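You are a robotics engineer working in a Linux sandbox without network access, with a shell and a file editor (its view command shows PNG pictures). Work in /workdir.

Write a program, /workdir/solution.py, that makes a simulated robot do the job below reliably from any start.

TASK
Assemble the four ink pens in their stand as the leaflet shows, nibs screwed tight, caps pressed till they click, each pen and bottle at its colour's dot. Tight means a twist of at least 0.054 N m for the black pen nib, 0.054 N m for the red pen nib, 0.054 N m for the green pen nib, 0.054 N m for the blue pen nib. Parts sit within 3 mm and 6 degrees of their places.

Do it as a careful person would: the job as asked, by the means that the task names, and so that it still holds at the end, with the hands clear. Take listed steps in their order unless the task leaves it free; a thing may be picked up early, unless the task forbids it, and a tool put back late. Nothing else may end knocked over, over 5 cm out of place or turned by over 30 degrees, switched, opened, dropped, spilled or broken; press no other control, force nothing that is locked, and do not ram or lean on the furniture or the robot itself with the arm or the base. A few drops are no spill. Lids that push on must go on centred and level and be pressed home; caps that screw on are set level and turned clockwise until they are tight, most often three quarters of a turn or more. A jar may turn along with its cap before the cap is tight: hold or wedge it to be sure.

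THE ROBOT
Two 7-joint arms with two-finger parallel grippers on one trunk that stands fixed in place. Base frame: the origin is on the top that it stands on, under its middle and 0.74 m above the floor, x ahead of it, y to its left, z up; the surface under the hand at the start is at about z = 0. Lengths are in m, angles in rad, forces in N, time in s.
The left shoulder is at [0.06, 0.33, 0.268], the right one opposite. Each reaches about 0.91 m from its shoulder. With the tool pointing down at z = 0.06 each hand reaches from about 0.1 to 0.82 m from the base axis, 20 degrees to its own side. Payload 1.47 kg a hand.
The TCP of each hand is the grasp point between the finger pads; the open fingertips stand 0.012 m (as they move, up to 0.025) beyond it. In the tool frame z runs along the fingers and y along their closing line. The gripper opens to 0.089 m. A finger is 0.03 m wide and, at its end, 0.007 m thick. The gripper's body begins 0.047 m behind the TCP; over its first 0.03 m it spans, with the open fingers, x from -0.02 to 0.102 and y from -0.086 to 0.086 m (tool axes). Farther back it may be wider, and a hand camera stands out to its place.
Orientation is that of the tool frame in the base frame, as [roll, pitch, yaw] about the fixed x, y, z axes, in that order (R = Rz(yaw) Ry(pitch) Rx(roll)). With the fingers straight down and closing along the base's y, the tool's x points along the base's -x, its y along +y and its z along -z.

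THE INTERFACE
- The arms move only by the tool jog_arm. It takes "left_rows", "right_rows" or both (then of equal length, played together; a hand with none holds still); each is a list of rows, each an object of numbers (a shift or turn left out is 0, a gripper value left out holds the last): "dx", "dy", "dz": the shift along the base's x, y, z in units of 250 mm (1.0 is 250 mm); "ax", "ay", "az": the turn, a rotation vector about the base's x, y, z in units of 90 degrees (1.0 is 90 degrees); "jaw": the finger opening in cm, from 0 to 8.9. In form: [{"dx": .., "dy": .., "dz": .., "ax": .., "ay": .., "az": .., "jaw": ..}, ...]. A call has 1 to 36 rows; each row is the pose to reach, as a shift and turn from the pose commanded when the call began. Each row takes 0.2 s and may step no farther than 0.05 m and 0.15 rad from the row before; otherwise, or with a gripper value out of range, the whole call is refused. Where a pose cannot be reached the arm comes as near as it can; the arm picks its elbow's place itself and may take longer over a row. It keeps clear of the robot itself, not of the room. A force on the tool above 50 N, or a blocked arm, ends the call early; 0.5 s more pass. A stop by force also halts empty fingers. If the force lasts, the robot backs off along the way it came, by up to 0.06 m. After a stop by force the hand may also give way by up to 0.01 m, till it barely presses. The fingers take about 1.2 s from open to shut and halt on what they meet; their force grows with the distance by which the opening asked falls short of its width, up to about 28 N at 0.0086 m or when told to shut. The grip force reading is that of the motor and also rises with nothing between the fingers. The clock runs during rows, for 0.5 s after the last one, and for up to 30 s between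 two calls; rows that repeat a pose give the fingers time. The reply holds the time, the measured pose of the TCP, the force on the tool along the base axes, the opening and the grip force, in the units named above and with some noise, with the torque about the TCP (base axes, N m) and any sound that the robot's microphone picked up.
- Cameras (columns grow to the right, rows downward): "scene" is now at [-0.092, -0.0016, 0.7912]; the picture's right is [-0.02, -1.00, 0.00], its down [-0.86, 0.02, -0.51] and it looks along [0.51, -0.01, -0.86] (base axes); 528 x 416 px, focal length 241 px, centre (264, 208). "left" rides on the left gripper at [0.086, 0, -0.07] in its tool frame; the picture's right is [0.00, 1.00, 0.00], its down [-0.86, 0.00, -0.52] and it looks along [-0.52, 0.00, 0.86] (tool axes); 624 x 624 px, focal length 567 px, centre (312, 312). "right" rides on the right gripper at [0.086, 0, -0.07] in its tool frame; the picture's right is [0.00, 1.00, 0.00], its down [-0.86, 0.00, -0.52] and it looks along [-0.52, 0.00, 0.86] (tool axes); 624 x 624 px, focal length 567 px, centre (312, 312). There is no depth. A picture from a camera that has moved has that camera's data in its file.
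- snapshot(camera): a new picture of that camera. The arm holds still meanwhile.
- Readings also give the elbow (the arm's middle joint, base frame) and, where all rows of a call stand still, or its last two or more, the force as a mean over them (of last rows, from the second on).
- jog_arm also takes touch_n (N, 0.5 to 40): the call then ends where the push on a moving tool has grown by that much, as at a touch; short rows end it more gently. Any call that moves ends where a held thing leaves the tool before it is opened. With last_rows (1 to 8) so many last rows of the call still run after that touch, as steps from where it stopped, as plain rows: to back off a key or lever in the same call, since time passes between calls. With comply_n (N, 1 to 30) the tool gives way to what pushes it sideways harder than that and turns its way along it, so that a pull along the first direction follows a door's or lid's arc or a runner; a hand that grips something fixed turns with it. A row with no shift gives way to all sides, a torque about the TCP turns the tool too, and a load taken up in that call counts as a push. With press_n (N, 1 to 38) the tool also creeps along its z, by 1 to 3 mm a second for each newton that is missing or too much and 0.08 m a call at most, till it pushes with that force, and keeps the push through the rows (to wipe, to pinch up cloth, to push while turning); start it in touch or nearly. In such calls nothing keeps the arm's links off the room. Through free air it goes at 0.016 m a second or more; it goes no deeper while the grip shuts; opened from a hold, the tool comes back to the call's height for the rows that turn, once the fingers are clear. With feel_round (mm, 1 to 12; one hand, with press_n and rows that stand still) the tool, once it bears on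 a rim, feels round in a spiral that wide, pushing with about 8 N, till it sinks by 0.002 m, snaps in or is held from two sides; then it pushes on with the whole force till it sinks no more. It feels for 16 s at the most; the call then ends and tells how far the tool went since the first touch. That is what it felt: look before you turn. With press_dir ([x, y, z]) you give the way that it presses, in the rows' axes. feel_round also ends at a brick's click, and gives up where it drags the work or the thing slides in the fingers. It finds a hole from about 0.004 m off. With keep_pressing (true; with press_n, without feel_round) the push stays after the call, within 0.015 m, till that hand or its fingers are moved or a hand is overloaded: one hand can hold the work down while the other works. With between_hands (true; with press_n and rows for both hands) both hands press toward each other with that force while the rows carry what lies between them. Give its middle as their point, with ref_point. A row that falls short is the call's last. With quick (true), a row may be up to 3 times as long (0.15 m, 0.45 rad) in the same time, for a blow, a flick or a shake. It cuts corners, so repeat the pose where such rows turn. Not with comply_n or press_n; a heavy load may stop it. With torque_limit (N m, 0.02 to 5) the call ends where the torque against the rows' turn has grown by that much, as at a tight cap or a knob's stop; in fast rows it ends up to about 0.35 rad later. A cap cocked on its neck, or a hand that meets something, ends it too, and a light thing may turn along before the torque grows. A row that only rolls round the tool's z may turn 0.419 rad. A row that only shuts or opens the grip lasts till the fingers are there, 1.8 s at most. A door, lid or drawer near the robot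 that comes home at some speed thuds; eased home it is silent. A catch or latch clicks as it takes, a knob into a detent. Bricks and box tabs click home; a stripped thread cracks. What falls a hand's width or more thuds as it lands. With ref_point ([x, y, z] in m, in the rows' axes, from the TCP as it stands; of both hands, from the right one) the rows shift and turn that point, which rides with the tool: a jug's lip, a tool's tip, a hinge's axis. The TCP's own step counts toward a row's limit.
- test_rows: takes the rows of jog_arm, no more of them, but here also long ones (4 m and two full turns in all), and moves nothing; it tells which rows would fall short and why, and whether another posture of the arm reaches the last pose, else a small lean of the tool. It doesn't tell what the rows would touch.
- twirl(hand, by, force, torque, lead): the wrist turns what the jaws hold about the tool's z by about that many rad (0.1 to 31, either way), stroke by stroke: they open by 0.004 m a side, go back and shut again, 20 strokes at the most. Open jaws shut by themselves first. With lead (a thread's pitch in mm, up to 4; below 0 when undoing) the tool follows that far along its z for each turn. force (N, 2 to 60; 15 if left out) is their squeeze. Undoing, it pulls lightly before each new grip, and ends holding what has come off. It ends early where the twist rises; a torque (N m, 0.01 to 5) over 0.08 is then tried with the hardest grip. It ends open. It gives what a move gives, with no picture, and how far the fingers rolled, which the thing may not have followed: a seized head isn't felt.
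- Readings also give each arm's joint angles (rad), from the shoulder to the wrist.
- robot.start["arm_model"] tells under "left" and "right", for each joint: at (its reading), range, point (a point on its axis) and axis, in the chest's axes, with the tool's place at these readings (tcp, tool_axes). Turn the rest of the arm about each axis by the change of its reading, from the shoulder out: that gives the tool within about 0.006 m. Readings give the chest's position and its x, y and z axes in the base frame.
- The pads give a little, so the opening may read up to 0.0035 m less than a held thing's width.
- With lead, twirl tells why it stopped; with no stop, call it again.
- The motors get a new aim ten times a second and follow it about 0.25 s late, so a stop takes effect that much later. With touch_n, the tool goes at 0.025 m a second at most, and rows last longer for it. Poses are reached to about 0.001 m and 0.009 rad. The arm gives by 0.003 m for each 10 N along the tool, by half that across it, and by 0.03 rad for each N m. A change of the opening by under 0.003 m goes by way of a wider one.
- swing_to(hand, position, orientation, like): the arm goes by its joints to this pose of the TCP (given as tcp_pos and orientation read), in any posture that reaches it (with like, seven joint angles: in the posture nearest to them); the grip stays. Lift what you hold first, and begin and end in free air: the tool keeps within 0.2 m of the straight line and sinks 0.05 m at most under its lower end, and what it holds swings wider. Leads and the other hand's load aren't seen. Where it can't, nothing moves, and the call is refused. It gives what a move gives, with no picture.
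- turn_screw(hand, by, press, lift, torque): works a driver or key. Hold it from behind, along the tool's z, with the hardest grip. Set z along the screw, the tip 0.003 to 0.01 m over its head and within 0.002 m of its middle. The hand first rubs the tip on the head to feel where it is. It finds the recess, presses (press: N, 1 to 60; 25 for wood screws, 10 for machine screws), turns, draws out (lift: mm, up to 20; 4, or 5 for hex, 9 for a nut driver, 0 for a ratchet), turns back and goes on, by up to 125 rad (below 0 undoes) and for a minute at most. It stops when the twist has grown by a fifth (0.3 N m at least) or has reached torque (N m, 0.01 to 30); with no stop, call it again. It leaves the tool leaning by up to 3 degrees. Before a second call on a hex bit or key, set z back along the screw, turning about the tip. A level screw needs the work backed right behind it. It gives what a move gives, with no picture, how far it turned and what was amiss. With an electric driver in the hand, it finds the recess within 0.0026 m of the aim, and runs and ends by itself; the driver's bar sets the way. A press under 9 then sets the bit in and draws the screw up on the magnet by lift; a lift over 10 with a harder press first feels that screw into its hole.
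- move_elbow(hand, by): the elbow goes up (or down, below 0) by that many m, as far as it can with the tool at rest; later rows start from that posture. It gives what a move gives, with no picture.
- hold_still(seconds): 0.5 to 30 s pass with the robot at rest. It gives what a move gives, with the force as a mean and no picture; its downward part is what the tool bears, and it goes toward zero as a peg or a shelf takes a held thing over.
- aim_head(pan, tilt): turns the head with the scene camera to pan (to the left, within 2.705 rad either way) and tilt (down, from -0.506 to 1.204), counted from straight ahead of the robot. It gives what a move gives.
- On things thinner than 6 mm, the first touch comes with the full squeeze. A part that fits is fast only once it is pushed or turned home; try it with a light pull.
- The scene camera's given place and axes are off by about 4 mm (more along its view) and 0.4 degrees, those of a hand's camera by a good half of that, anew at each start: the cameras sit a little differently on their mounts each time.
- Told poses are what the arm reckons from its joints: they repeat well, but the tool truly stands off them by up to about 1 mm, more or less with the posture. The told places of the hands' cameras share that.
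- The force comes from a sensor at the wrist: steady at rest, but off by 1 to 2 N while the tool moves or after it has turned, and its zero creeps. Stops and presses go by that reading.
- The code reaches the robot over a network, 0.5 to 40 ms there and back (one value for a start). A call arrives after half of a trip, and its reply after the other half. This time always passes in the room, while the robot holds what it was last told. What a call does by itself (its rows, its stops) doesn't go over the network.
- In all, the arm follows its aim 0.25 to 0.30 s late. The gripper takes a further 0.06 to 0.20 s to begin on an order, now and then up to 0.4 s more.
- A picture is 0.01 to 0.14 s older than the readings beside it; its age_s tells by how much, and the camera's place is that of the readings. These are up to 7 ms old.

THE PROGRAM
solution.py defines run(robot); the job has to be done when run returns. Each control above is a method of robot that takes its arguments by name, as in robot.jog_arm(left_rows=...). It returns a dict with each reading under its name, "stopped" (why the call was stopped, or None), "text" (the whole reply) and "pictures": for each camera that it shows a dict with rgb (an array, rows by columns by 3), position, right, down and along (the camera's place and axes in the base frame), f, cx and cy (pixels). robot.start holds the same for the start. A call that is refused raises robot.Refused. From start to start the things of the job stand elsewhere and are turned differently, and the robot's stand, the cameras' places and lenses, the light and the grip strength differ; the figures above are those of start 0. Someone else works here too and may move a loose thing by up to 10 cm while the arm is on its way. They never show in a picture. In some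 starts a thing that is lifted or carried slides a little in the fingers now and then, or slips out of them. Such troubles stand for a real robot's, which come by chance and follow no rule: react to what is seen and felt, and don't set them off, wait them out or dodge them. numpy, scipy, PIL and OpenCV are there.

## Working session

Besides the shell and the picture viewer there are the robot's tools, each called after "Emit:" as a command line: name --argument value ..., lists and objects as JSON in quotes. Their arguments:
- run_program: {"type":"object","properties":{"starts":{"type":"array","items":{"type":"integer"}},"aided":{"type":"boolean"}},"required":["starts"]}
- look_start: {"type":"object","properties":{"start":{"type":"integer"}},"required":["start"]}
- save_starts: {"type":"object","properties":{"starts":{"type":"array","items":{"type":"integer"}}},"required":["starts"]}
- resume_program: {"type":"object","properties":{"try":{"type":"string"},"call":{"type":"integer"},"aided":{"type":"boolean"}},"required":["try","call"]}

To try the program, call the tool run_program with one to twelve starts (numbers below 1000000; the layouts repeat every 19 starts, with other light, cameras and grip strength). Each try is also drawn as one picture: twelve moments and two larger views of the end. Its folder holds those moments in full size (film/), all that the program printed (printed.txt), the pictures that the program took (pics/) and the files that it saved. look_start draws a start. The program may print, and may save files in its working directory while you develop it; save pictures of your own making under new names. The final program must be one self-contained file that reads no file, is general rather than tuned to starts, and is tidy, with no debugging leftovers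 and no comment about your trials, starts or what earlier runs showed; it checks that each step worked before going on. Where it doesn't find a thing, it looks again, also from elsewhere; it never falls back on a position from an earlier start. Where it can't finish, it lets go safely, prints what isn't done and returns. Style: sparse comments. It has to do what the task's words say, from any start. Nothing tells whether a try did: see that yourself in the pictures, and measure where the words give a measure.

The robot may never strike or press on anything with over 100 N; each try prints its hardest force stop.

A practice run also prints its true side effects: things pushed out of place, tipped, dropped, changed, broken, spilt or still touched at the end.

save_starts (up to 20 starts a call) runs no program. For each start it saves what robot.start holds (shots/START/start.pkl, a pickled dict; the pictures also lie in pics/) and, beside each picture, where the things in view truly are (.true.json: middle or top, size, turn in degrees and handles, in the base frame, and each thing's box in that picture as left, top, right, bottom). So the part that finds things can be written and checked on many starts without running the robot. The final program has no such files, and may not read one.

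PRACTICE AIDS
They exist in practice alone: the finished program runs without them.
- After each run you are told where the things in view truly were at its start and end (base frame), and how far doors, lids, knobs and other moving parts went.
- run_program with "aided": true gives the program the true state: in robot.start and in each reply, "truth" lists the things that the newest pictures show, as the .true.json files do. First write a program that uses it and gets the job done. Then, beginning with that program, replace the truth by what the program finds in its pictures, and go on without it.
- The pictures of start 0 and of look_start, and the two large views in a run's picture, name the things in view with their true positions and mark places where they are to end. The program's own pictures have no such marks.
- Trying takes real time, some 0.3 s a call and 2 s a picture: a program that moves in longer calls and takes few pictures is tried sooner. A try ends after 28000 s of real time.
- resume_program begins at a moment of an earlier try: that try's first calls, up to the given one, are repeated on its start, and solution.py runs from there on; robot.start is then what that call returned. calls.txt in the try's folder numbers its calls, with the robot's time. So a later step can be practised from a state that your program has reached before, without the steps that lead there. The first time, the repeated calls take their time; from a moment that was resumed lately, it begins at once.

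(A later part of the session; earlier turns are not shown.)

```bash
cd /workdir && cat dev/src/00_head.py dev/src/40_arm.py dev/src/50_plan.py
```

```text
"""Assemble four ink pens and stow two bottles in their stand, in the leaflet's order."""
import contextlib
import itertools
import re
from dataclasses import dataclass, replace

import cv2
import numpy as np
from scipy.ndimage import gaussian_filter1d, maximum_filter1d
from scipy.spatial import cKDTree
from scipy.spatial.transform import Rotation

MM = 0.001
PI = np.pi
UP = np.array([0.0, 0.0, 1.0])
DOWN = np.diag([-1.0, 1.0, -1.0])
INKS = ("black", "red", "green", "blue")
FILLINGS = ("sepia", "white")

STAND_TOP = 28 * MM
PEN_HOLES = np.array([78, 26, -26, -78]) * MM
WELLS = np.array([136, -136]) * MM
DOT_ROW = -30 * MM
RACK_TOP = 26 * MM
RACK_FLOOR = 6 * MM
BOARD_TOP = 12 * MM
HOLDER_TOPS = {"rack": RACK_TOP, "board": BOARD_TOP}
HOLDER_HALF = np.array([50, 100]) * MM
HOLDER_GRID = np.array([(x, y, 0) for x in (-26, 26) for y in (-78, -26, 26, 78)]) * MM

PAD_HALF = 15.5 * MM
PAD_MIDDLE = np.array([0.0, 0.0, 0.015])
CAMERA_AT = np.array([0.0857, 0.0, -0.0703])
CAMERA_LEAN = 0.5436
HEAD_POST = np.array([-0.1, 0.0, 0.0])


# ---------------------------------------------------------------- geometry

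def unit(v):
    return v / np.maximum(np.linalg.norm(v, axis=-1, keepdims=True), 1e-12)


def norm(v):
    return float(np.linalg.norm(v))


def turn(vector):
    return cv2.Rodrigues(np.asarray(vector, float))[0]


def turn_vector(matrix):
    return Rotation.from_matrix(matrix).as_rotvec()


def yawed(angle):
    return turn(UP * angle)


def heading(angle):
    return np.array([np.cos(angle), np.sin(angle), 0.0])


def bearing(v):
    return float(np.arctan2(v[1], v[0]))


def wrap(angle, period=2 * PI):
    return (angle + period / 2) % period - period / 2


def swing(a, b):
    """The shortest rotation vector that takes direction a to direction b."""
    axis = np.cross(a, b)
    return unit(axis) * np.arctan2(norm(axis), a @ b)


def circle(radius, z=0.0, count=48):
    angles = np.arange(count) * 2 * PI / count
    return np.stack([radius * np.cos(angles), radius * np.sin(angles), np.full(count, z)], 1)


@dataclass(frozen=True, eq=False)
class Pose:
    p: np.ndarray
    R: np.ndarray

    def __matmul__(self, other):
        return Pose(self.p + self.R @ other.p, self.R @ other.R)

    def __call__(self, points):
        return np.asarray(points, float) @ self.R.T + self.p

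    def inverse(self):
        return Pose(-self.R.T @ self.p, self.R.T)

    def shifted(self, by):
        return Pose(self.p + by, self.R)

    def turned(self, vector, about):
        R = turn(vector)
        return Pose(about + R @ (self.p - about), R @ self.R)

    @property
    def axis(self):
        return self.R[:, 2]

    @property
    def yaw(self):
        return bearing(self.R[:, 0])


def level(x, y, z, yaw=0.0):
    return Pose(np.array([x, y, z], float), yawed(yaw))


# ---------------------------------------------------------------- arms

class Trouble(Exception):
    """A step went wrong; the job looks again and retries."""


class Missing(Trouble):
    """A whole search did not bring a part to light."""


class OutOfReach(Trouble):
    """The arm cannot get to a pose; another one may do."""


class Link:
    """The robot's controls together with its newest readings."""

    def __init__(self, robot):
        self.robot = robot
        self.readings = dict(robot.start)
        self.subject = None
        self.clicked = set()

    def call(self, control, **arguments):
        try:
            reply = getattr(self.robot, control)(**arguments)
        except self.robot.Refused as refusal:
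            raise OutOfReach(f"{control} was refused: {refusal}") from refusal
        self.readings.update(reply)
        if re.search(r"^heard.*(snap|click)", reply.get("text", ""), re.MULTILINE):
            self.clicked.add(self.subject)
        return reply


class Chain:
    """An arm's kinematics."""

    def __init__(self, model, chest):
        self.at = np.array(model["at"])
        self.limits = np.array(model["range"])
        self.points = chest(model["point"])
        self.axes = unit(np.array(model["axis"]) @ chest.R.T)
        axes = Rotation.from_matrix(np.transpose(model["tool_axes"])).as_matrix()
        self.tool = chest @ Pose(np.array(model["tcp"]), axes)
        self.shoulder = self.points[0]

    def forward(self, joints):
        R, p = np.eye(3), np.zeros(3)
        points, axes = [], []
        for point, axis, angle in zip(self.points, self.axes, joints - self.at):
            points.append(R @ point + p)
            axes.append(R @ axis)
            R = R @ turn(axis * angle)
            p = points[-1] - R @ point
        return Pose(p, R) @ self.tool, np.array(points), np.array(axes)

    def solve(self, goal, joints):
        """Joint angles near the given ones, leaning to a raised elbow; None if the goal is out of reach."""
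        for round_ in range(12):
            tool, points, axes = self.forward(joints)
            error = np.r_[goal.p - tool.p, 0.3 * cv2.Rodrigues(goal.R @ tool.R.T)[0][:, 0]]
            if round_ and norm(error) < 1.5 * MM:
                return joints
            slopes = np.vstack([np.cross(axes, tool.p - points).T, 0.3 * axes.T])
            drift = np.zeros(7)
            drift[2] = -np.clip(0.5 * joints[2], -0.2, 0.2) if round_ == 0 else 0
            step = drift + slopes.T @ np.linalg.solve(slopes @ slopes.T + 2e-4 * np.eye(6), error - slopes @ drift)
            joints = joints + step / max(1, norm(step) / 0.5)
        return None

    def posture(self, goal):
        """The natural joint angles for a pose, elbow up; None if it has none within the limits."""
        yaw, lean = yaw_and_lean(goal)
        wrist = goal.p - 0.25 * goal.axis
        azimuth = bearing(wrist - self.shoulder)
        senses = np.sign(self.axes[:, 2])
        joints = np.array([senses[0] * azimuth, -0.3, 0, 2.5, 0, 0.85, senses[6] * wrap(yaw - azimuth - PI)])
        for share in np.linspace(0, 1, int(norm(lean) / 0.4) + 1)[::-1]:
            solved = self.solve(goal.turned(-share * lean, wrist), joints)
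            joints = joints if solved is None else solved
        joints[6] = wrap(joints[6])
        return joints if solved is not None and self.room(joints).min() > 0.04 else None

    def room(self, joints):
        """Each joint's distance from its nearer limit."""
        return np.minimum(joints - self.limits[:, 0], self.limits[:, 1] - joints)


def tool_pose(position, yaw, lean=(0, 0, 0)):
    """The tool pointing down with its camera facing along yaw, then leant by a level rotation vector."""
    return Pose(np.asarray(position, float), turn(lean) @ yawed(yaw) @ DOWN)


def yaw_and_lean(pose):
    lean = swing(-UP, pose.axis)
    return bearing(-(turn(-lean) @ pose.R)[:, 0]), lean


def view_pose(target, yaw, slant, distance):
    """The tool's pose at which its camera faces the target, at this slant from the vertical."""
    tool = tool_pose(np.zeros(3), yaw, np.cross(heading(yaw), UP) * (slant - CAMERA_LEAN))
    sight = heading(yaw) * np.sin(slant) - UP * np.cos(slant)
    return tool.shifted(target - sight * distance - tool(CAMERA_AT))


def straight(start, goal, step=0.04, angle=0.13):
    """Poses along a straight move. The last step is short, as the arm lands truest after a short one."""
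    shift, rotation = goal.p - start.p, turn_vector(goal.R @ start.R.T)
    count = max(1, int(np.ceil(max(norm(shift) / step, norm(rotation) / angle) - 1e-6)))
    shares = list(np.arange(1, count + 1) / count)
    last = 1 / max(norm(shift) / (3 * MM), norm(rotation) / 0.03, 1e-6)
    if last < 0.55 / count:
        shares.insert(-1, 1 - last)
    return [Pose(start.p + s * shift, turn(s * rotation) @ start.R) for s in shares]


def in_steps(way):
    """The poses of a way after its first one, with more between them where a row would be too long."""
    poses = []
    for a, b in zip(way, way[1:]):
        poses += straight(a, b) if norm(b.p - a.p) > 0.04 or norm(turn_vector(b.R @ a.R.T)) > 0.14 else [b]
    return poses


class Arm:
    """One arm. Its poses are in the frame that both arms share after calibration."""

    def __init__(self, link, side):
        self.link, self.side = link, side
        self.sense = 1 if side == "left" else -1
        chest = Pose(np.array(link.readings["chest position"]), np.array(link.readings["chest axes"]).T)
        self.chain = Chain(link.readings["arm_model"][side], chest)
        self.mount = Pose(np.zeros(3), np.eye(3))
        self.offset = np.zeros(3)
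        self.white = np.ones(3)
        self.calibrated = False
        self.commanded, self.arrivals = self.told, 1
        self.held = None
        self.parked = False

    def read(self, name):
        return np.array(self.link.readings[f"{self.side}_{name}"], float)

    @property
    def told(self):
        return Pose(self.read("tcp_pos"), Rotation.from_euler("xyz", self.read("orientation")).as_matrix())

    @property
    def pose(self):
        return self.told.shifted(self.offset)

    @property
    def aim(self):
        return self.commanded.shifted(self.offset)

    @property
    def joints(self):
        return self.read("joint angles")

    @property
    def opening(self):
        return float(self.read("opening"))

    @property
    def holds(self):
        return self.opening > 0.5 * self.held.shape.width

    def rows(self, poses, jaw=None):
        rows = []
        for pose in poses:
            values = np.r_[(pose.p - self.aim.p) / 0.25, turn_vector(pose.R @ self.aim.R.T) / (PI / 2)]
            rows.append(dict(zip(("dx", "dy", "dz", "ax", "ay", "az"), values.tolist())))
            if jaw is not None:
                rows[-1]["jaw"] = round(float(jaw) * 100, 3)
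        return {f"{self.side}_rows": rows}

    def follow(self, poses, jaw=None, **options):
        """Plays the poses as rows and keeps track of the pose that is then commanded."""
        for first in range(0, len(poses), 36):
            batch = poses[first:first + 36]
            way = [self.aim] + batch
            reply = self.link.call("jog_arm", **self.rows(batch, jaw), **options)
            if "press_n" in options or "comply_n" in options:
                self.forget_aim()
            elif reply["stopped"]:
                self.commanded = self.nearest_on(way).shifted(-self.offset)
            else:
                self.commanded = batch[-1].shifted(-self.offset)
            self.refine_aim(moved=norm(way[0].p - way[-1].p) > 2 * MM and not options)
            if reply["stopped"]:
                break
        return reply

    def nearest_on(self, way):
        fine = [pose for a, b in zip(way, way[1:]) for pose in straight(a, b, 0.4 * MM, 0.004)]
        here = self.pose
        return min(fine, key=lambda pose: norm(pose.p - here.p) + 0.05 * norm(pose.R - here.R))

    def forget_aim(self):
        self.commanded, self.arrivals = self.told, 1

    def refine_aim(self, moved):
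        shift, rotation = self.told.p - self.commanded.p, turn_vector(self.told.R @ self.commanded.R.T)
        if norm(self.read("ft_force")) > 3.5:
            return
        if norm(shift) > 3 * MM or norm(rotation) > 0.03:
            self.forget_aim()
        elif moved:
            self.arrivals += 1
            gain = max(1 / self.arrivals, 0.1)
            self.commanded = Pose(self.commanded.p + gain * shift, turn(gain * rotation) @ self.commanded.R)

    def move(self, goal, step=0.04, **options):
        return self.follow(straight(self.aim, goal, step), **options)

    def swing(self, goal, joints):
        told = goal.shifted(-self.offset)
        reply = self.link.call("swing_to", hand=self.side, position=told.p.tolist(), like=joints.tolist(),
                               orientation=Rotation.from_matrix(told.R).as_euler("xyz").tolist())
        self.commanded, self.arrivals = told, 6
        self.refine_aim(moved=False)
        return reply

    def reaches(self, poses):
        return "fall short" not in self.link.call("test_rows", **self.rows(poses))["text"]

    def set_jaw(self, opening):
        return self.follow([self.aim], jaw=opening)

    def look(self):
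        return Picture(self.link.call("snapshot", camera=self.side)["pictures"][self.side], self)


# ---------------------------------------------------------------- keeping clear

SAFE_HEIGHT = 0.105
TIP_GAP = 1.5 * MM
JAW_MARGIN = 10 * MM
WIDE_OPEN = 0.089
GRIPS = {"barrel": (56, 64), "cartridge": (59,), "nib": (7, 10.5, 14), "cap": (20, 27), "bottle": (26, 31)}
PINCHES = [(0, aside * MM) for aside in (0, 7, -7, 13, -13)] + [(tilt, 0) for tilt in (0.35, -0.35, 0.7, -0.7)]


def block_points(outline, top, spacing=5 * MM):
    (x0, y0, _), (x1, y1, _) = outline.min(0), outline.max(0)
    xs, ys = (np.linspace(a, b, int((b - a) / spacing) + 2) for a, b in ((x0, x1), (y0, y1)))
    return np.array([(x, y, -depth) for x in xs for y in ys
                     for depth in (np.arange(0, top, spacing) if x in (x0, x1) or y in (y0, y1) else [0])])


def skin_points(shape):
    heights = np.linspace(0, shape.length, int(shape.length / (5 * MM)) + 2)
    return np.vstack([circle(np.interp(z, *shape.profile.T), z, 12) for z in heights])


SKINS = {kind: skin_points(shape) for kind, shape in SHAPES.items()}
SKINS["stand"] = np.vstack([block_points(STAND_OUTLINE, STAND_TOP)]
                           + [block_points(rectangle(-18, 6, y, y + 22) * MM, MM) - UP * 0.02 for y in (-190, 168)])
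SKINS["rack"] = block_points(HOLDER_OUTLINE, RACK_TOP)
SKINS["board"] = np.vstack([block_points(HOLDER_OUTLINE, BOARD_TOP)]
                           + [circle(r * MM, z * MM, 8) + peg for peg in HOLDER_GRID for r, z in ((6, 5), (6, 10), (2, 10))])
SKINS["leaflet"] = np.array([(x, y, z) for y in np.linspace(-0.21, 0.21, 29) for share in np.linspace(0, 1, 20)
                             for x, z in ((0.139 * share, 0.265 * share), (0.193 - 0.1 * share, 0.18 * share))])


def box_gap(points, boxes):
    """The least distance from the points to the boxes."""
    if not len(points):
        return np.inf
    beyond = np.maximum(boxes[:, None, 0] - points, points - boxes[:, None, 1])
    return float((np.linalg.norm(np.maximum(beyond, 0), axis=-1) + np.minimum(beyond.max(-1), 0)).min())


def clearance(tool, boxes, obstacles, within=0.03):
    """How far boxes that ride with the tool stay from the obstacles, up to `within`."""
    local = tool.inverse()(obstacles)
    near = ((local > boxes[:, 0].min(0) - within) & (local < boxes[:, 1].max(0) + within)).all(1)
    return min(within, box_gap(local[near], boxes))


def lowest(tool, boxes):
    return float(tool.p[2] + np.minimum(boxes[:, 0] * tool.R[2], boxes[:, 1] * tool.R[2]).sum(1).min())


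def link_balls(chain, joints):
    """Centres of balls that cover the wrist and the forearm."""
    tool, points, _ = chain.forward(joints)
    bend = tool.p - tool.axis * ((tool.p - points[5]) @ tool.axis)
    corners = [points[6], bend, points[5], points[3]]
    return np.vstack([np.linspace(a, b, n) for a, b, n in zip(corners, corners[1:], (3, 3, 8))])


def link_clearance(chain, joints, obstacles, radius=0.06):
    balls = link_balls(chain, joints)
    near = obstacles[obstacles[:, 2] > balls[:, 2].min() - radius - 0.04]
    apart = np.linalg.norm(balls[:, None] - near, axis=-1).min() if len(near) else np.inf
    return min(apart, balls[:, 2].min()) - radius


def strain(chain, joints):
    """A cost for postures near the joints' limits."""
    return float((ramp(chain.room(joints), np.array([0.5, 0.4, 0.5, 0.25, 0.5, 0.4, 1.0]), -0.1) ** 2).sum())


def hand_boxes(jaw, held=None):
    boxes = [finger_boxes(jaw), BODY_BOXES]
    if held:
        skin = held.pose(SKINS[held.kind])
        boxes.append([[skin.min(0), skin.max(0)]])
    return np.vstack(boxes)


def arm_skin(arm):
    ball = 0.06 * unit(np.array([v for v in itertools.product((-1.0, 0, 1), repeat=3) if any(v)]))
    corners = np.vstack([box_corners(box) for box in hand_boxes(arm.opening, arm.held)])
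    return np.vstack([(link_balls(arm.chain, arm.joints)[:, None] + ball).reshape(-1, 3),
                      (arm.pose(corners)[:, None] + 0.3 * ball[::2]).reshape(-1, 3)])


def route(arm, goal, obstacles, jaw):
    """Poses and joint angles along a swing above all loose things, from over the hand to over the goal."""
    def clear(pose, joints):
        return (lowest(pose, boxes) > SAFE_HEIGHT - 8 * MM and clearance(pose, boxes, obstacles) > margin
                and link_clearance(chain, joints, obstacles) > margin - 0.01)

    chain, boxes = arm.chain, hand_boxes(jaw, arm.held)
    for margin, height in itertools.product((0.015, 0.005), np.arange(SAFE_HEIGHT, 0.4, 0.015)):
        first, last = (pose.shifted(UP * max(0, height - lowest(pose, boxes))) for pose in (arm.aim, goal))
        begin, end = chain.solve(first, arm.joints), chain.posture(last)
        if begin is None or end is None:
            continue
        count = int(max(norm(last.p - first.p) / 0.02, norm(end - begin) / 0.1)) + 2
        angles = np.linspace(begin, end, count)
        way = list(zip([first] + [chain.forward(joints)[0] for joints in angles[1:-1]] + [last], angles))
        if all(clear(*stop) for stop in way[:0:-1]):
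            return way
    raise OutOfReach(f"the {arm.side} arm has no clear way")


def standing_grasps(part):
    """Grasps with their costs. A tilted hand, held back a little, gets at parts close to the arm's own base."""
    tip = fingertip(part.shape.width)
    yaws = part.pose.yaw + np.radians(np.arange(0, 360, 60 if part.kind == "barrel" else 15))
    slants = [(0, 0)] + list(itertools.product((0.25, -0.25, 0.5, -0.5, 0.75, -0.75, 1, -1), (0, 7 * MM, 11 * MM)))
    for yaw, (tilt, back), (rank, height) in itertools.product(yaws, slants, enumerate(GRIPS[part.kind])):
        tool = tool_pose(part.at(height * MM + tip), yaw)
        tool = tool.turned(tool.R[:, 1] * tilt, part.at((height + 8) * MM))
        yield 0.4 * rank + 3 * abs(tilt) + 100 * back, tool.shifted(-back * unit(tool.axis * [1, 1, 0]))


def pinch(point, yaw, tilt, width, floor, aside=0.0):
    """The tool with the lowest part of its pads round this point, as deep as the floor allows."""
    tool = tool_pose(np.zeros(3), yaw, np.cross(UP, heading(yaw)) * tilt)
    depth = min(point[2] - floor(point)[0] - TIP_GAP, 9 * MM)
    return tool.shifted(point - depth * UP - tool([aside - np.sign(tilt) * PAD_HALF, 0, fingertip(width)]))


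def lying_grasps(part, floor):
    """The hand leans over the part's top end, so that it need not turn quite level to hold the part upright."""
    way, slope = bearing(part.pose.axis), np.arcsin(part.pose.axis[2])
    grips = enumerate(GRIPS[part.kind])
    for (rank, height), camera, lean in itertools.product(grips, (1, -1), np.radians([10, 20, 30, 40, 50, 60])):
        point, angle = part.at(height * MM), lean + slope
        depth = min(point[2] - floor(point)[0] - TIP_GAP, 10 * MM)
        if 0.15 < angle < 1.2 and depth > MM:
            tool = tool_pose(np.zeros(3), way + PI * (camera < 0), np.cross(UP, heading(way)) * lean)
            crossing = camera * (min(depth / np.sin(lean), 2 * PAD_HALF - 6 * MM) - PAD_HALF)
            yield 0.2 * rank + 2 * abs(angle - 0.5), tool.shifted(point - tool([crossing, 0, fingertip(part.shape.width)]))


def any_grasps(part, floor):
    """Grasps that are good enough to move the part elsewhere, however it lies."""
    stout = part.shape.profile[part.shape.profile[:, 1] > 0.95 * part.shape.radius, 0]
    step = 180 if abs(part.pose.axis[2]) < 0.95 else 15
    yaws = bearing(part.pose.axis) + np.radians(np.arange(0, 360, step))
    for height, yaw, (tilt, aside) in itertools.product(np.linspace(stout[0] + 6 * MM, stout[-1] - 6 * MM, 5), yaws, PINCHES):
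        point = part.at(height)
        if part.top - point[2] < 0.045 and point[2] > floor(point)[0] + 3 * MM:
            cost = 20 * abs(height - stout.mean()) + 2 * abs(tilt) + 40 * abs(aside)
            yield cost, pinch(point, yaw, tilt, part.shape.width, floor, aside)


def gripped(part, tool, opening=0.0):
    """The part in the tool's frame once the fingers have centred it; the opening tells flats from corners."""
    pose = tool.inverse() @ part.pose
    waist = pose.p + pose.axis * ((PAD_MIDDLE - pose.p) @ pose.axis)
    pose = pose.turned(swing(pose.axis, unit(pose.axis * [1, 0, 1])), waist).shifted(waist * [0, -1, 0])
    across = turn(pose.axis * PI / 6 * (opening > part.shape.width + 1.5 * MM))[:, 1]
    return part.placed(Pose(pose.p, np.column_stack([np.cross(across, pose.axis), across, pose.axis])))
```

```bash
cd /workdir && cat dev/src/55_scene.py dev/src/60_hands.py
```

```text
# ---------------------------------------------------------------- the scene

WORK_AREA = np.array([0.4, 0.6])
ALL_PARTS = (list(itertools.product(("barrel", "cartridge", "nib", "cap"), INKS))
             + [("bottle", filling) for filling in FILLINGS])
RESTING_TILTS = {"barrel": [90], "cartridge": [90], "nib": [90, 108], "cap": [90], "bottle": [90]}


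class Scene:
    """Where things were last seen."""

    def __init__(self, stand):
        self.fixtures = {"stand": stand}
        self.places = {}
        self.parts = {}
        self.lost = {}
        self.seated = set()

    @property
    def stand(self):
        return self.fixtures["stand"]

    def put(self, part):
        self.lost.pop(part.key, None)
        self.parts[part.key] = part

    def lose(self, key):
        """The part has to be seen again; until then the hands keep clear of its last place."""
        if key in self.parts:
            self.lost[key] = self.parts.pop(key)

    def place_leaflet(self, pictures):
        leaflet = find_leaflet(pictures)
        if leaflet:
            self.fixtures["leaflet"] = leaflet

    def blocks(self):
        return [(self.fixtures[name], outline) for name, outline in OUTLINES.items() if name in self.fixtures]

    def floor(self, points):
        """The height of the surface under each point."""
        points = np.atleast_2d(points)
        heights = np.zeros(len(points))
        for pose, outline in self.blocks():
            local = pose.inverse()(points)
            heights[((local > outline.min(0) - 3 * MM) & (local < outline.max(0) + 3 * MM))[:, :2].all(1)] = pose.p[2]
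        return heights

    def on_table(self, points, margin=0.0):
        return (np.abs(self.stand.inverse()(points)[:, :2]) < WORK_AREA + margin).all(1)

    def sunk(self, part):
        """How deep a standing part is in a hole."""
        depth = self.floor(part.pose.p)[0] - part.pose.p[2]
        return min(depth, 22 * MM) if part.upright and depth > 5 * MM else 0.0

    def others(self, key):
        return [part for part in self.parts.values() if part.key != key]

    def obstacles(self, but=None):
        return np.vstack([pose(SKINS[name]) for name, pose in self.fixtures.items()]
                         + [part.pose(SKINS[part.kind]) for key, part in (self.parts | self.lost).items() if key != but])

    def evidence(self, pictures, parts):
        evidence = Evidence(pictures)
        if "leaflet" in self.fixtures:
            evidence.cover(self.fixtures["leaflet"](LEAFLET_PRINT))
        for y in np.r_[PEN_HOLES, WELLS]:
            for spot in STAND_MARKS:
                evidence.cover(self.stand(spot + [0, y, 0]))
        for pose, outline in self.blocks():
            evidence.cover_shade(pose(outline) * [1, 1, 0])
        for part in parts:
            evidence.account_for(part)
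        return evidence

    def likeness(self, part, evidence):
        score, views = evidence.likeness(telltales(*part.key, self.sunk(part)), part.pose.p[None], part.pose.axis[None])
        return float(score[0]), float(views[0])

    def fit(self, part, pictures, slack=2 * MM, free=False):
        """The part fitted to the pictures' edges, and the share of its edges that was found."""
        def place(x, _=None):
            return part.pose.turned(x[3:], part.middle).shifted(x[:3])

        lift, lean = (slack, 0.1) if free else (0.4 * MM, 0.004)
        spin = 0.1 if part.kind == "barrel" or not part.upright else 1e-3
        reach = int(np.clip(2.5 * slack * max(picture.scale(part.middle) for picture in pictures), 5, 24))
        sunk = self.sunk(part)
        x, support = fit_edges(part.shape, pictures, place, [slack, slack, lift, lean, lean, spin], (reach, 4, 3),
                               self.others(part.key), part.pose.p[2] + sunk + MM if sunk else -1)
        return part.placed(place(x)), support

    def guesses(self, kind, height, blobs, leaning):
        """Ways in which a part could make these blobs: rows of its point at this height, its bearing and its tilt.

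        Each set of rows comes with their spread and with how deep the part is then in a hole.
        """
        def rows(tilt, z):
            spots = np.array([picture.on_plane(centre, z) for picture, centre in blobs]).reshape(-1, 3)
            ways = np.arange(18) * PI / 9 if tilt else [0]
            return np.array([(*spot, way, tilt) for spot in spots[self.on_table(spots)] for way in ways]).reshape(-1, 5)

        for tilt, floor in itertools.product(np.radians([0] + RESTING_TILTS[kind]), (0, BOARD_TOP, RACK_TOP, STAND_TOP)):
            resting = rows(tilt, floor + ((SHAPES[kind].profile - [height, 0]) @ [-np.cos(tilt), np.sin(tilt)]).max())
            yield resting[np.abs(self.floor(resting[:, :3]) - floor) < MM], [3 * MM, 3 * MM, 0, 0.12, 0], 0.0
        if "rack" in self.fixtures and kind in ("barrel", "cartridge"):
            rack, sunk = self.fixtures["rack"], RACK_TOP - RACK_FLOOR
            holes = rack(HOLDER_GRID + UP * (height - sunk))
            yield np.array([(*hole, rack.yaw, 0) for hole in holes]), [MM, MM, 0, 0, 0], sunk
        if leaning:
            grid = itertools.product(np.radians(np.arange(20, 170, 20)), np.arange(0.012, 0.1, 0.012))
            yield np.vstack([rows(tilt, z) for tilt, z in grid]), [4 * MM, 4 * MM, 4 * MM, 0.15, 0.15], 0.0

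    def candidates(self, evidence, colour, kinds, leaning):
        """Parts that would explain the blobs of this paint, the likeliest first, and whether their tilt is free."""
        def merit(rows):
            axes = directions(rows[:, 3], rows[:, 4])
            return evidence.likeness(telltales(kind, colour, sunk), rows[:, :3] - height * axes, axes)[0]

        blobs, ranked = list(evidence.blobs(colour)), []
        for kind in sorted(set(kinds)):
            height = telltales(kind, colour)[0][0][[0, -1], 0].mean()
            for rows, spread, sunk in self.guesses(kind, height, blobs, kind == leaning):
                merits = np.concatenate([[]] + [merit(rows[i:i + 4000]) for i in range(0, len(rows), 4000)])
                rows = rows[np.argsort(-merits)[:np.sum(merits > 0.22)]]
                while len(rows):
                    near, free = np.linalg.norm(rows[:, :2] - rows[0, :2], axis=1) < 0.02, spread[4] > 0
                    row, score = climb(merit, rows[near][:200], np.array(spread), *((6, 100) if free else (3, 30)))
                    ranked.append((score, Part(kind, colour, resting_pose(row[:3], height, *row[3:])), free))
                    rows = rows[~near]
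        ranked.sort(key=lambda entry: -entry[0])
        return [(part, free) for score, part, free in ranked if score > 0.3
                and not any(s > score + 0.2 and norm(rival.middle - part.middle) < 0.02 for s, rival, _ in ranked)][:30]

    def settle(self, part, pictures, free):
        """Fits the part as resting on its surface, or as leaning on something if that fits clearly better."""
        fits = [(part, 0.0) if free else self.fit(part, pictures)]
        doubtful = free or 0.35 < fits[0][1] < 0.8 and not self.sunk(part)
        if doubtful and sum(picture.shows(part.middle)[0] for picture in pictures) > 1:
            leaning, support = self.fit(fits[0][0], pictures, 4 * MM, free=True)
            fits.append((leaning, support - 0.1))
        part, support = max(fits, key=lambda fit: fit[1])
        return part, support - 0.1 * (part.pose.axis[2] < -0.95)

    def spot_parts(self, pictures, known=(), wanted=(None, None)):
        """The parts that the pictures show besides the known ones. The wanted one may lean any way."""
        def rating(fit):
            score, views = self.likeness(fit[0], evidence)
            return (score + fit[1] + 0.2 * min(views, 2)) * (score > 0.3 and fit[1] > 0.5 and views > 0.4)

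        evidence = self.evidence(pictures, known)
        taken, found = {part.key for part in known}, []
        for colour in ("green", "blue", "red", "black"):
            for _ in range(3):
                keys = [key for key in ALL_PARTS
                        if key not in taken and colour == ("black" if key[0] == "bottle" else key[1])]
                candidates = self.candidates(evidence, colour, [kind for kind, _ in keys], wanted in keys and wanted[0])
                fits = [self.settle(option, pictures, free) for part, free in candidates
                        for option in lookalikes(part, pictures) if option.key in keys]
                count = len(found)
                while fits and rating(best := max(fits, key=rating)):
                    note("  spotted", best[0], self.likeness(best[0], evidence), best[1])
                    found.append(best[0])
                    taken.add(best[0].key)
                    evidence.account_for(best[0])
                    fits = [fit for fit in fits if fit[0].key not in taken]
                if len(found) == count:
                    break
        return found

    def confirm(self, part, pictures, slack=2 * MM):
        """The part refitted, if the pictures show it where it is thought to be."""
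        fitted, support = self.fit(part, pictures, slack)
        score, views = self.likeness(fitted, Evidence(pictures))
        note("  confirm", part, (fitted.middle - part.middle) * 1000, score, views, support)
        return fitted if score > 0.2 and support > 0.4 and score + support > 0.85 else None

    def confirm_seated(self, part, pictures, highest=0.0):
        """The part refitted, if the pictures show it in this seat, or perched over it up to that height."""
        def place(x, _=None):
            return start.turned([x[3], x[4], 0], start.p).shifted(x[:3])

        fits, lean = [], 0.04 if len(pictures) > 1 else 0.006
        for rise in np.arange(0, max(highest - part.pose.p[2], MM), 4 * MM):
            start = part.pose.shifted(UP * rise)
            x, support = fit_edges(part.shape, pictures, place, [0.7 * MM, 0.7 * MM, 1.5 * MM, lean, lean], (10, 4, 3),
                                   self.others(part.key), STAND_TOP + MM)
            fits.append((support - 0.1 * (rise > 0), part.placed(place(x))))
        support, fitted = max(fits, key=lambda fit: fit[0])
        score = self.likeness(fitted, Evidence(pictures))[0]
        note("  seated?", part, (fitted.middle - part.middle) * 1000, fitted.pose.axis * 1000, score, support, len(pictures))
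        alike = self.shows_pale_end(fitted, pictures) if part.kind == "cartridge" else score > 0.2
        return fitted if support > 0.6 and alike else None

    def shows_pale_end(self, cartridge, pictures):
        """Whether the cartridge's end is evenly bright, where an empty barrel would show its dark bore."""
        verdicts, others = [], [part for part in self.parts.values() if part.colour != cartridge.colour]
        for picture in pictures:
            front = unit((picture.pose.p - cartridge.middle) * [1, 1, 0]) * cartridge.shape.radius
            spots = np.linspace(cartridge.at(66 * MM), cartridge.at(74 * MM), 17) + front
            if (picture.shows(spots) & ~hidden(picture, spots, others)).all():
                paleness = sample(picture.image, picture.project(spots)).min(1)
                verdicts.append(paleness.min() > 0.45 * paleness.max())
        return any(verdicts) and all(verdicts)

    def update(self, pictures, wanted=(None, None)):
        if not pictures:
            return
        floors = {key: self.floor(part.middle)[0] for key, part in self.parts.items() if key not in self.seated}
        for name, pose in find_holders(pictures).items():
            shift = norm(self.fixtures.get(name, pose).p - pose.p)
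            if shift < 0.2:
                self.fixtures[name] = pose
            for key, floor in floors.items():
                if 0.01 < shift < 0.2 and abs(floor - pose.p[2]) < 1.5 * MM:
                    self.lose(key)
        for key in floors.keys() & self.parts.keys():
            if self.likeness(self.parts[key], Evidence(pictures))[1] > 0.8:
                self.lose(key)
        for part in self.spot_parts(pictures, list(self.parts.values()), wanted):
            self.put(part)


# ---------------------------------------------------------------- moving and looking

CALIBRATION_VIEWS = ((1.0, 0.85, 0.23), (1.2, 0.15, 0.24), (2.7, 0.54, 0.2), (4.1, 0.3, 0.3), (4.2, 0.62, 0.2))
SURVEY_VIEWS = ((1.0, 0.7, 0.34), (1.6, 0.2, 0.45), (2.2, 0.7, 0.34))
CLOSE_VIEWS = ((1.0, 0.7, 0.25), (2.4, 0.4, 0.25), (3.8, 0.6, 0.25))


class Worker:
    """The two arms at the table. One works at a time while the other waits aside."""

    def __init__(self, robot):
        self.link = Link(robot)
        self.arms = [Arm(self.link, "left"), Arm(self.link, "right")]
        self.scene = None
        self.barred = []
        self.examined = None
        self.random = np.random.default_rng(0)
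        posts = [arm.chain.shoulder * [1, 1, 0] for arm in self.arms] + [HEAD_POST]
        self.body = np.vstack([circle(np.interp(z, [0, 0.16], [0.07, 0.054]), z, 32) + post
                               for post in posts for z in np.arange(0, 0.32, 0.012)])

    def other(self, arm):
        return self.arms[arm is self.arms[0]]

    def nearest_arms(self, point):
        """The arms that can work at this point without coming near the other one, the nearer first."""
        near, far = sorted(self.arms, key=lambda arm: abs(point[1] - arm.chain.shoulder[1]))
        shared = near.sense * (point[1] - self.scene.stand.p[1]) < 0.22 and norm((point - near.chain.shoulder)[:2]) > 0.22
        return [near, far] if shared else [near]

    def obstacles(self, but=None):
        return np.vstack([self.body, self.scene.obstacles(but)]) if self.scene else self.body

    def effort(self, arm, tool, obstacles):
        """How awkward this pose is for the arm; infinite if it is out of reach or too near to something."""
        if any(arm is which and norm((tool.p - pose.p)[:2]) < 3 * MM and norm(tool.R - pose.R) < 0.2
               for which, pose in self.barred):
            return np.inf
        joints = arm.chain.posture(tool)
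        if joints is None or self.scene and not self.scene.on_table(link_balls(arm.chain, joints), 0.04).all():
            return np.inf
        gap = link_clearance(arm.chain, joints, obstacles)
        return strain(arm.chain, joints) + float(ramp(gap, 0.04, 0.01)) if gap > 0.01 else np.inf

    def travel(self, arm, goal, jaw=None):
        """Goes up, across and down. An empty hand swings by its joints, while a part is carried slowly."""
        def check(reply, pose):
            if reply["stopped"]:
                raise Trouble(f"the {arm.side} arm was stopped: {reply['stopped']}")
            if norm(arm.pose.p - pose.p) > 0.01:
                raise OutOfReach(f"the {arm.side} arm fell short")

        obstacles = np.vstack([self.obstacles(), arm_skin(self.other(arm))])
        poses, angles = zip(*route(arm, goal, obstacles, jaw or arm.opening))
        if poses[0].p[2] > arm.aim.p[2] + MM or jaw and abs(jaw - arm.opening) > 2 * MM:
            check(arm.move(poses[0], 0.03, jaw=jaw), poses[0])
        legs = int(np.abs(angles[-1] - angles[0])[:6].max() / (0.8 if arm.held else 1.5)) + 1
        for leg in np.array_split(np.arange(1, len(poses)), legs):
            end = leg[-1]
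            if arm.held:
                check(arm.follow(in_steps([arm.aim, *poses[leg[0]:end + 1]])), poses[end])
            if not arm.held or np.abs(arm.joints - angles[end]).max() > 0.25:
                check(arm.swing(poses[end], angles[end]), poses[end])
                if np.abs(arm.joints - angles[end])[[1, 3, 4, 5]].max() > 0.15: note("  POSTURE", arm.joints, angles[end])
        if poses[-1].p[2] > goal.p[2] + MM:
            check(arm.move(goal, 0.03), goal)

    def park(self, arm):
        if not arm.parked:
            aside = max(0.36, 0.47 + arm.sense * self.scene.stand.p[1]) if self.scene else 0.42
            self.travel(arm, tool_pose([0.33, arm.sense * aside, 0.33], arm.sense * 1.9), WIDE_OPEN)
            arm.parked = True

    def go(self, arm, goal, jaw=None, then=None):
        """Takes the arm to the goal, and makes sure that it could go on from there to a further pose."""
        self.park(self.other(arm))
        arm.parked = False
        try:
            self.travel(arm, goal, jaw)
            if then and not arm.reaches(straight(goal, then)):
                raise OutOfReach(f"the {arm.side} arm cannot get down there")
        except OutOfReach as reason:
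            note("  BARRED", reason, goal.p * 1000, goal.axis)
            self.barred.append((arm, goal))
            raise

    def within_reach(self, action, *arguments):
        """Repeats an action while it picks poses that turn out to be beyond the arm; those are then avoided."""
        for _ in range(8):
            with contextlib.suppress(OutOfReach):
                return action(*arguments)
        return action(*arguments)

    def view(self, arm, target, turned, slant, distance):
        """A picture of the target as near to the wished-for view as the arm can take it, in a list of one or none."""
        azimuth, obstacles, boxes = bearing(target - arm.chain.shoulder), self.obstacles(), hand_boxes(WIDE_OPEN)
        for (slant, distance), more in itertools.product(((slant, distance), (slant, distance + 0.07), (0.85, 0.3)),
                                                         (0, 0.4, -0.4, 0.8, 1.4, 2.2, 3.0)):
            tool = view_pose(target, azimuth + arm.sense * (turned + more), slant, distance)
            if (lowest(tool, boxes) > 0.08 and clearance(tool, boxes, obstacles) > 0.025
                    and self.effort(arm, tool, obstacles) < 1):
                with contextlib.suppress(OutOfReach):
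                    self.go(arm, tool, WIDE_OPEN)
                    return [arm.look()]
        note("no view", arm.side, target, turned)
        return []

    def views(self, arm, target, wishes, more=0.0):
        return [picture for turned, *rest in wishes for picture in self.view(arm, target, turned + more, *rest)]

    def find_bearings(self):
        """Finds the stand and the leaflet, and calibrates both hand cameras on the stand."""
        for x, y in ((0.31, -0.02), (0.31, 0.15), (0.31, -0.2), (0.42, 0.0), (0.22, 0.0)):
            pictures = self.view(self.arms[y < -0.1], np.array([x, y, 0.03]), 0.95, 0.2, 0.46)
            stand = pictures and find_stand(pictures[0])
            if stand:
                break
        else:
            raise Trouble("the stand is not in sight")
        self.scene = scene = Scene(level(*stand.p[:2], STAND_TOP, stand.yaw))
        self.arms[1].parked = False
        pictures += self.look_behind_stand(self.arms[0])
        scene.place_leaflet(pictures)
        for arm in self.arms:
            self.calibrate(arm)
            own = [picture for picture in pictures if picture.side == arm.side]
            for picture in own:
                picture.correct(arm)
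            pictures += self.views(arm, scene.stand([0.02, 0.32 * arm.sense, 0]), SURVEY_VIEWS)
            if not own:
                pictures += self.look_behind_stand(arm)
        scene.place_leaflet(pictures)
        scene.update(pictures)

    def look_behind_stand(self, arm):
        return [picture for y, turned in ((0.1, 1.0), (-0.1, 0.8))
                for picture in self.view(arm, self.scene.stand([0.12, y * arm.sense, 0]), turned, 0.5, 0.45)]

    def calibrate(self, arm):
        scene, pictures = self.scene, []
        for more in (0.0, 0.5, -0.3):
            pictures += self.views(arm, scene.stand([-0.01, 0, 0]), CALIBRATION_VIEWS, more)
            mount, stand, support = calibrate(pictures, scene.stand)
            note("cal", arm.side, mount.p * 1000, turn_vector(mount.R) * 1000, stand.p * 1000, stand.yaw, support, len(pictures))
            if support > 0.7 and len(pictures) > 3:
                break
        else:
            raise Trouble(f"the {arm.side} camera does not show the stand clearly")
        if not self.other(arm).calibrated:
            scene.fixtures["stand"] = level(*stand.p[:2], STAND_TOP, stand.yaw)
        arm.mount, arm.offset, arm.calibrated = mount, scene.stand.p - stand.p, True
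        for picture in pictures:
            picture.correct(arm)
        arm.white = white_balance(pictures, scene.stand)
        for picture in pictures:
            picture.correct(arm)
        scene.places = read_dots(pictures, scene.stand)

    def look_at(self, target, wishes, more=0.0):
        pictures = []
        for arm in self.nearest_arms(target):
            if len(pictures) < 2:
                pictures += self.views(arm, target, wishes, more)
        return pictures

    def examine(self, key):
        """Looks at the part from close by, and tells whether it is really there."""
        self.scene.lose(key)
        self.scene.update(self.look_at(self.scene.lost[key].middle, CLOSE_VIEWS, self.random.uniform(0, 0.8)), key)
        self.examined = self.scene.parts.get(key)
        return key in self.scene.parts

    def search(self, key, near):
        """Looks round the table, first near this point, until the part is seen."""
        spots = self.scene.stand([(x, y, 0) for x in (-0.12, 0.12) for y in (-0.46, -0.23, 0, 0.23, 0.46)])
        spots = sorted(spots, key=lambda spot: norm(spot - near))
        for spot, more in [(near, 0.0), (near, 2.8)] + [(spot, self.random.uniform(0, 3)) for spot in spots]:
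            self.scene.update(self.look_at(spot * [1, 1, 0] + 0.02 * UP, SURVEY_VIEWS, more), key)
            if key in self.scene.parts and self.examine(key):
                return
        raise Missing("it is nowhere in sight")
```

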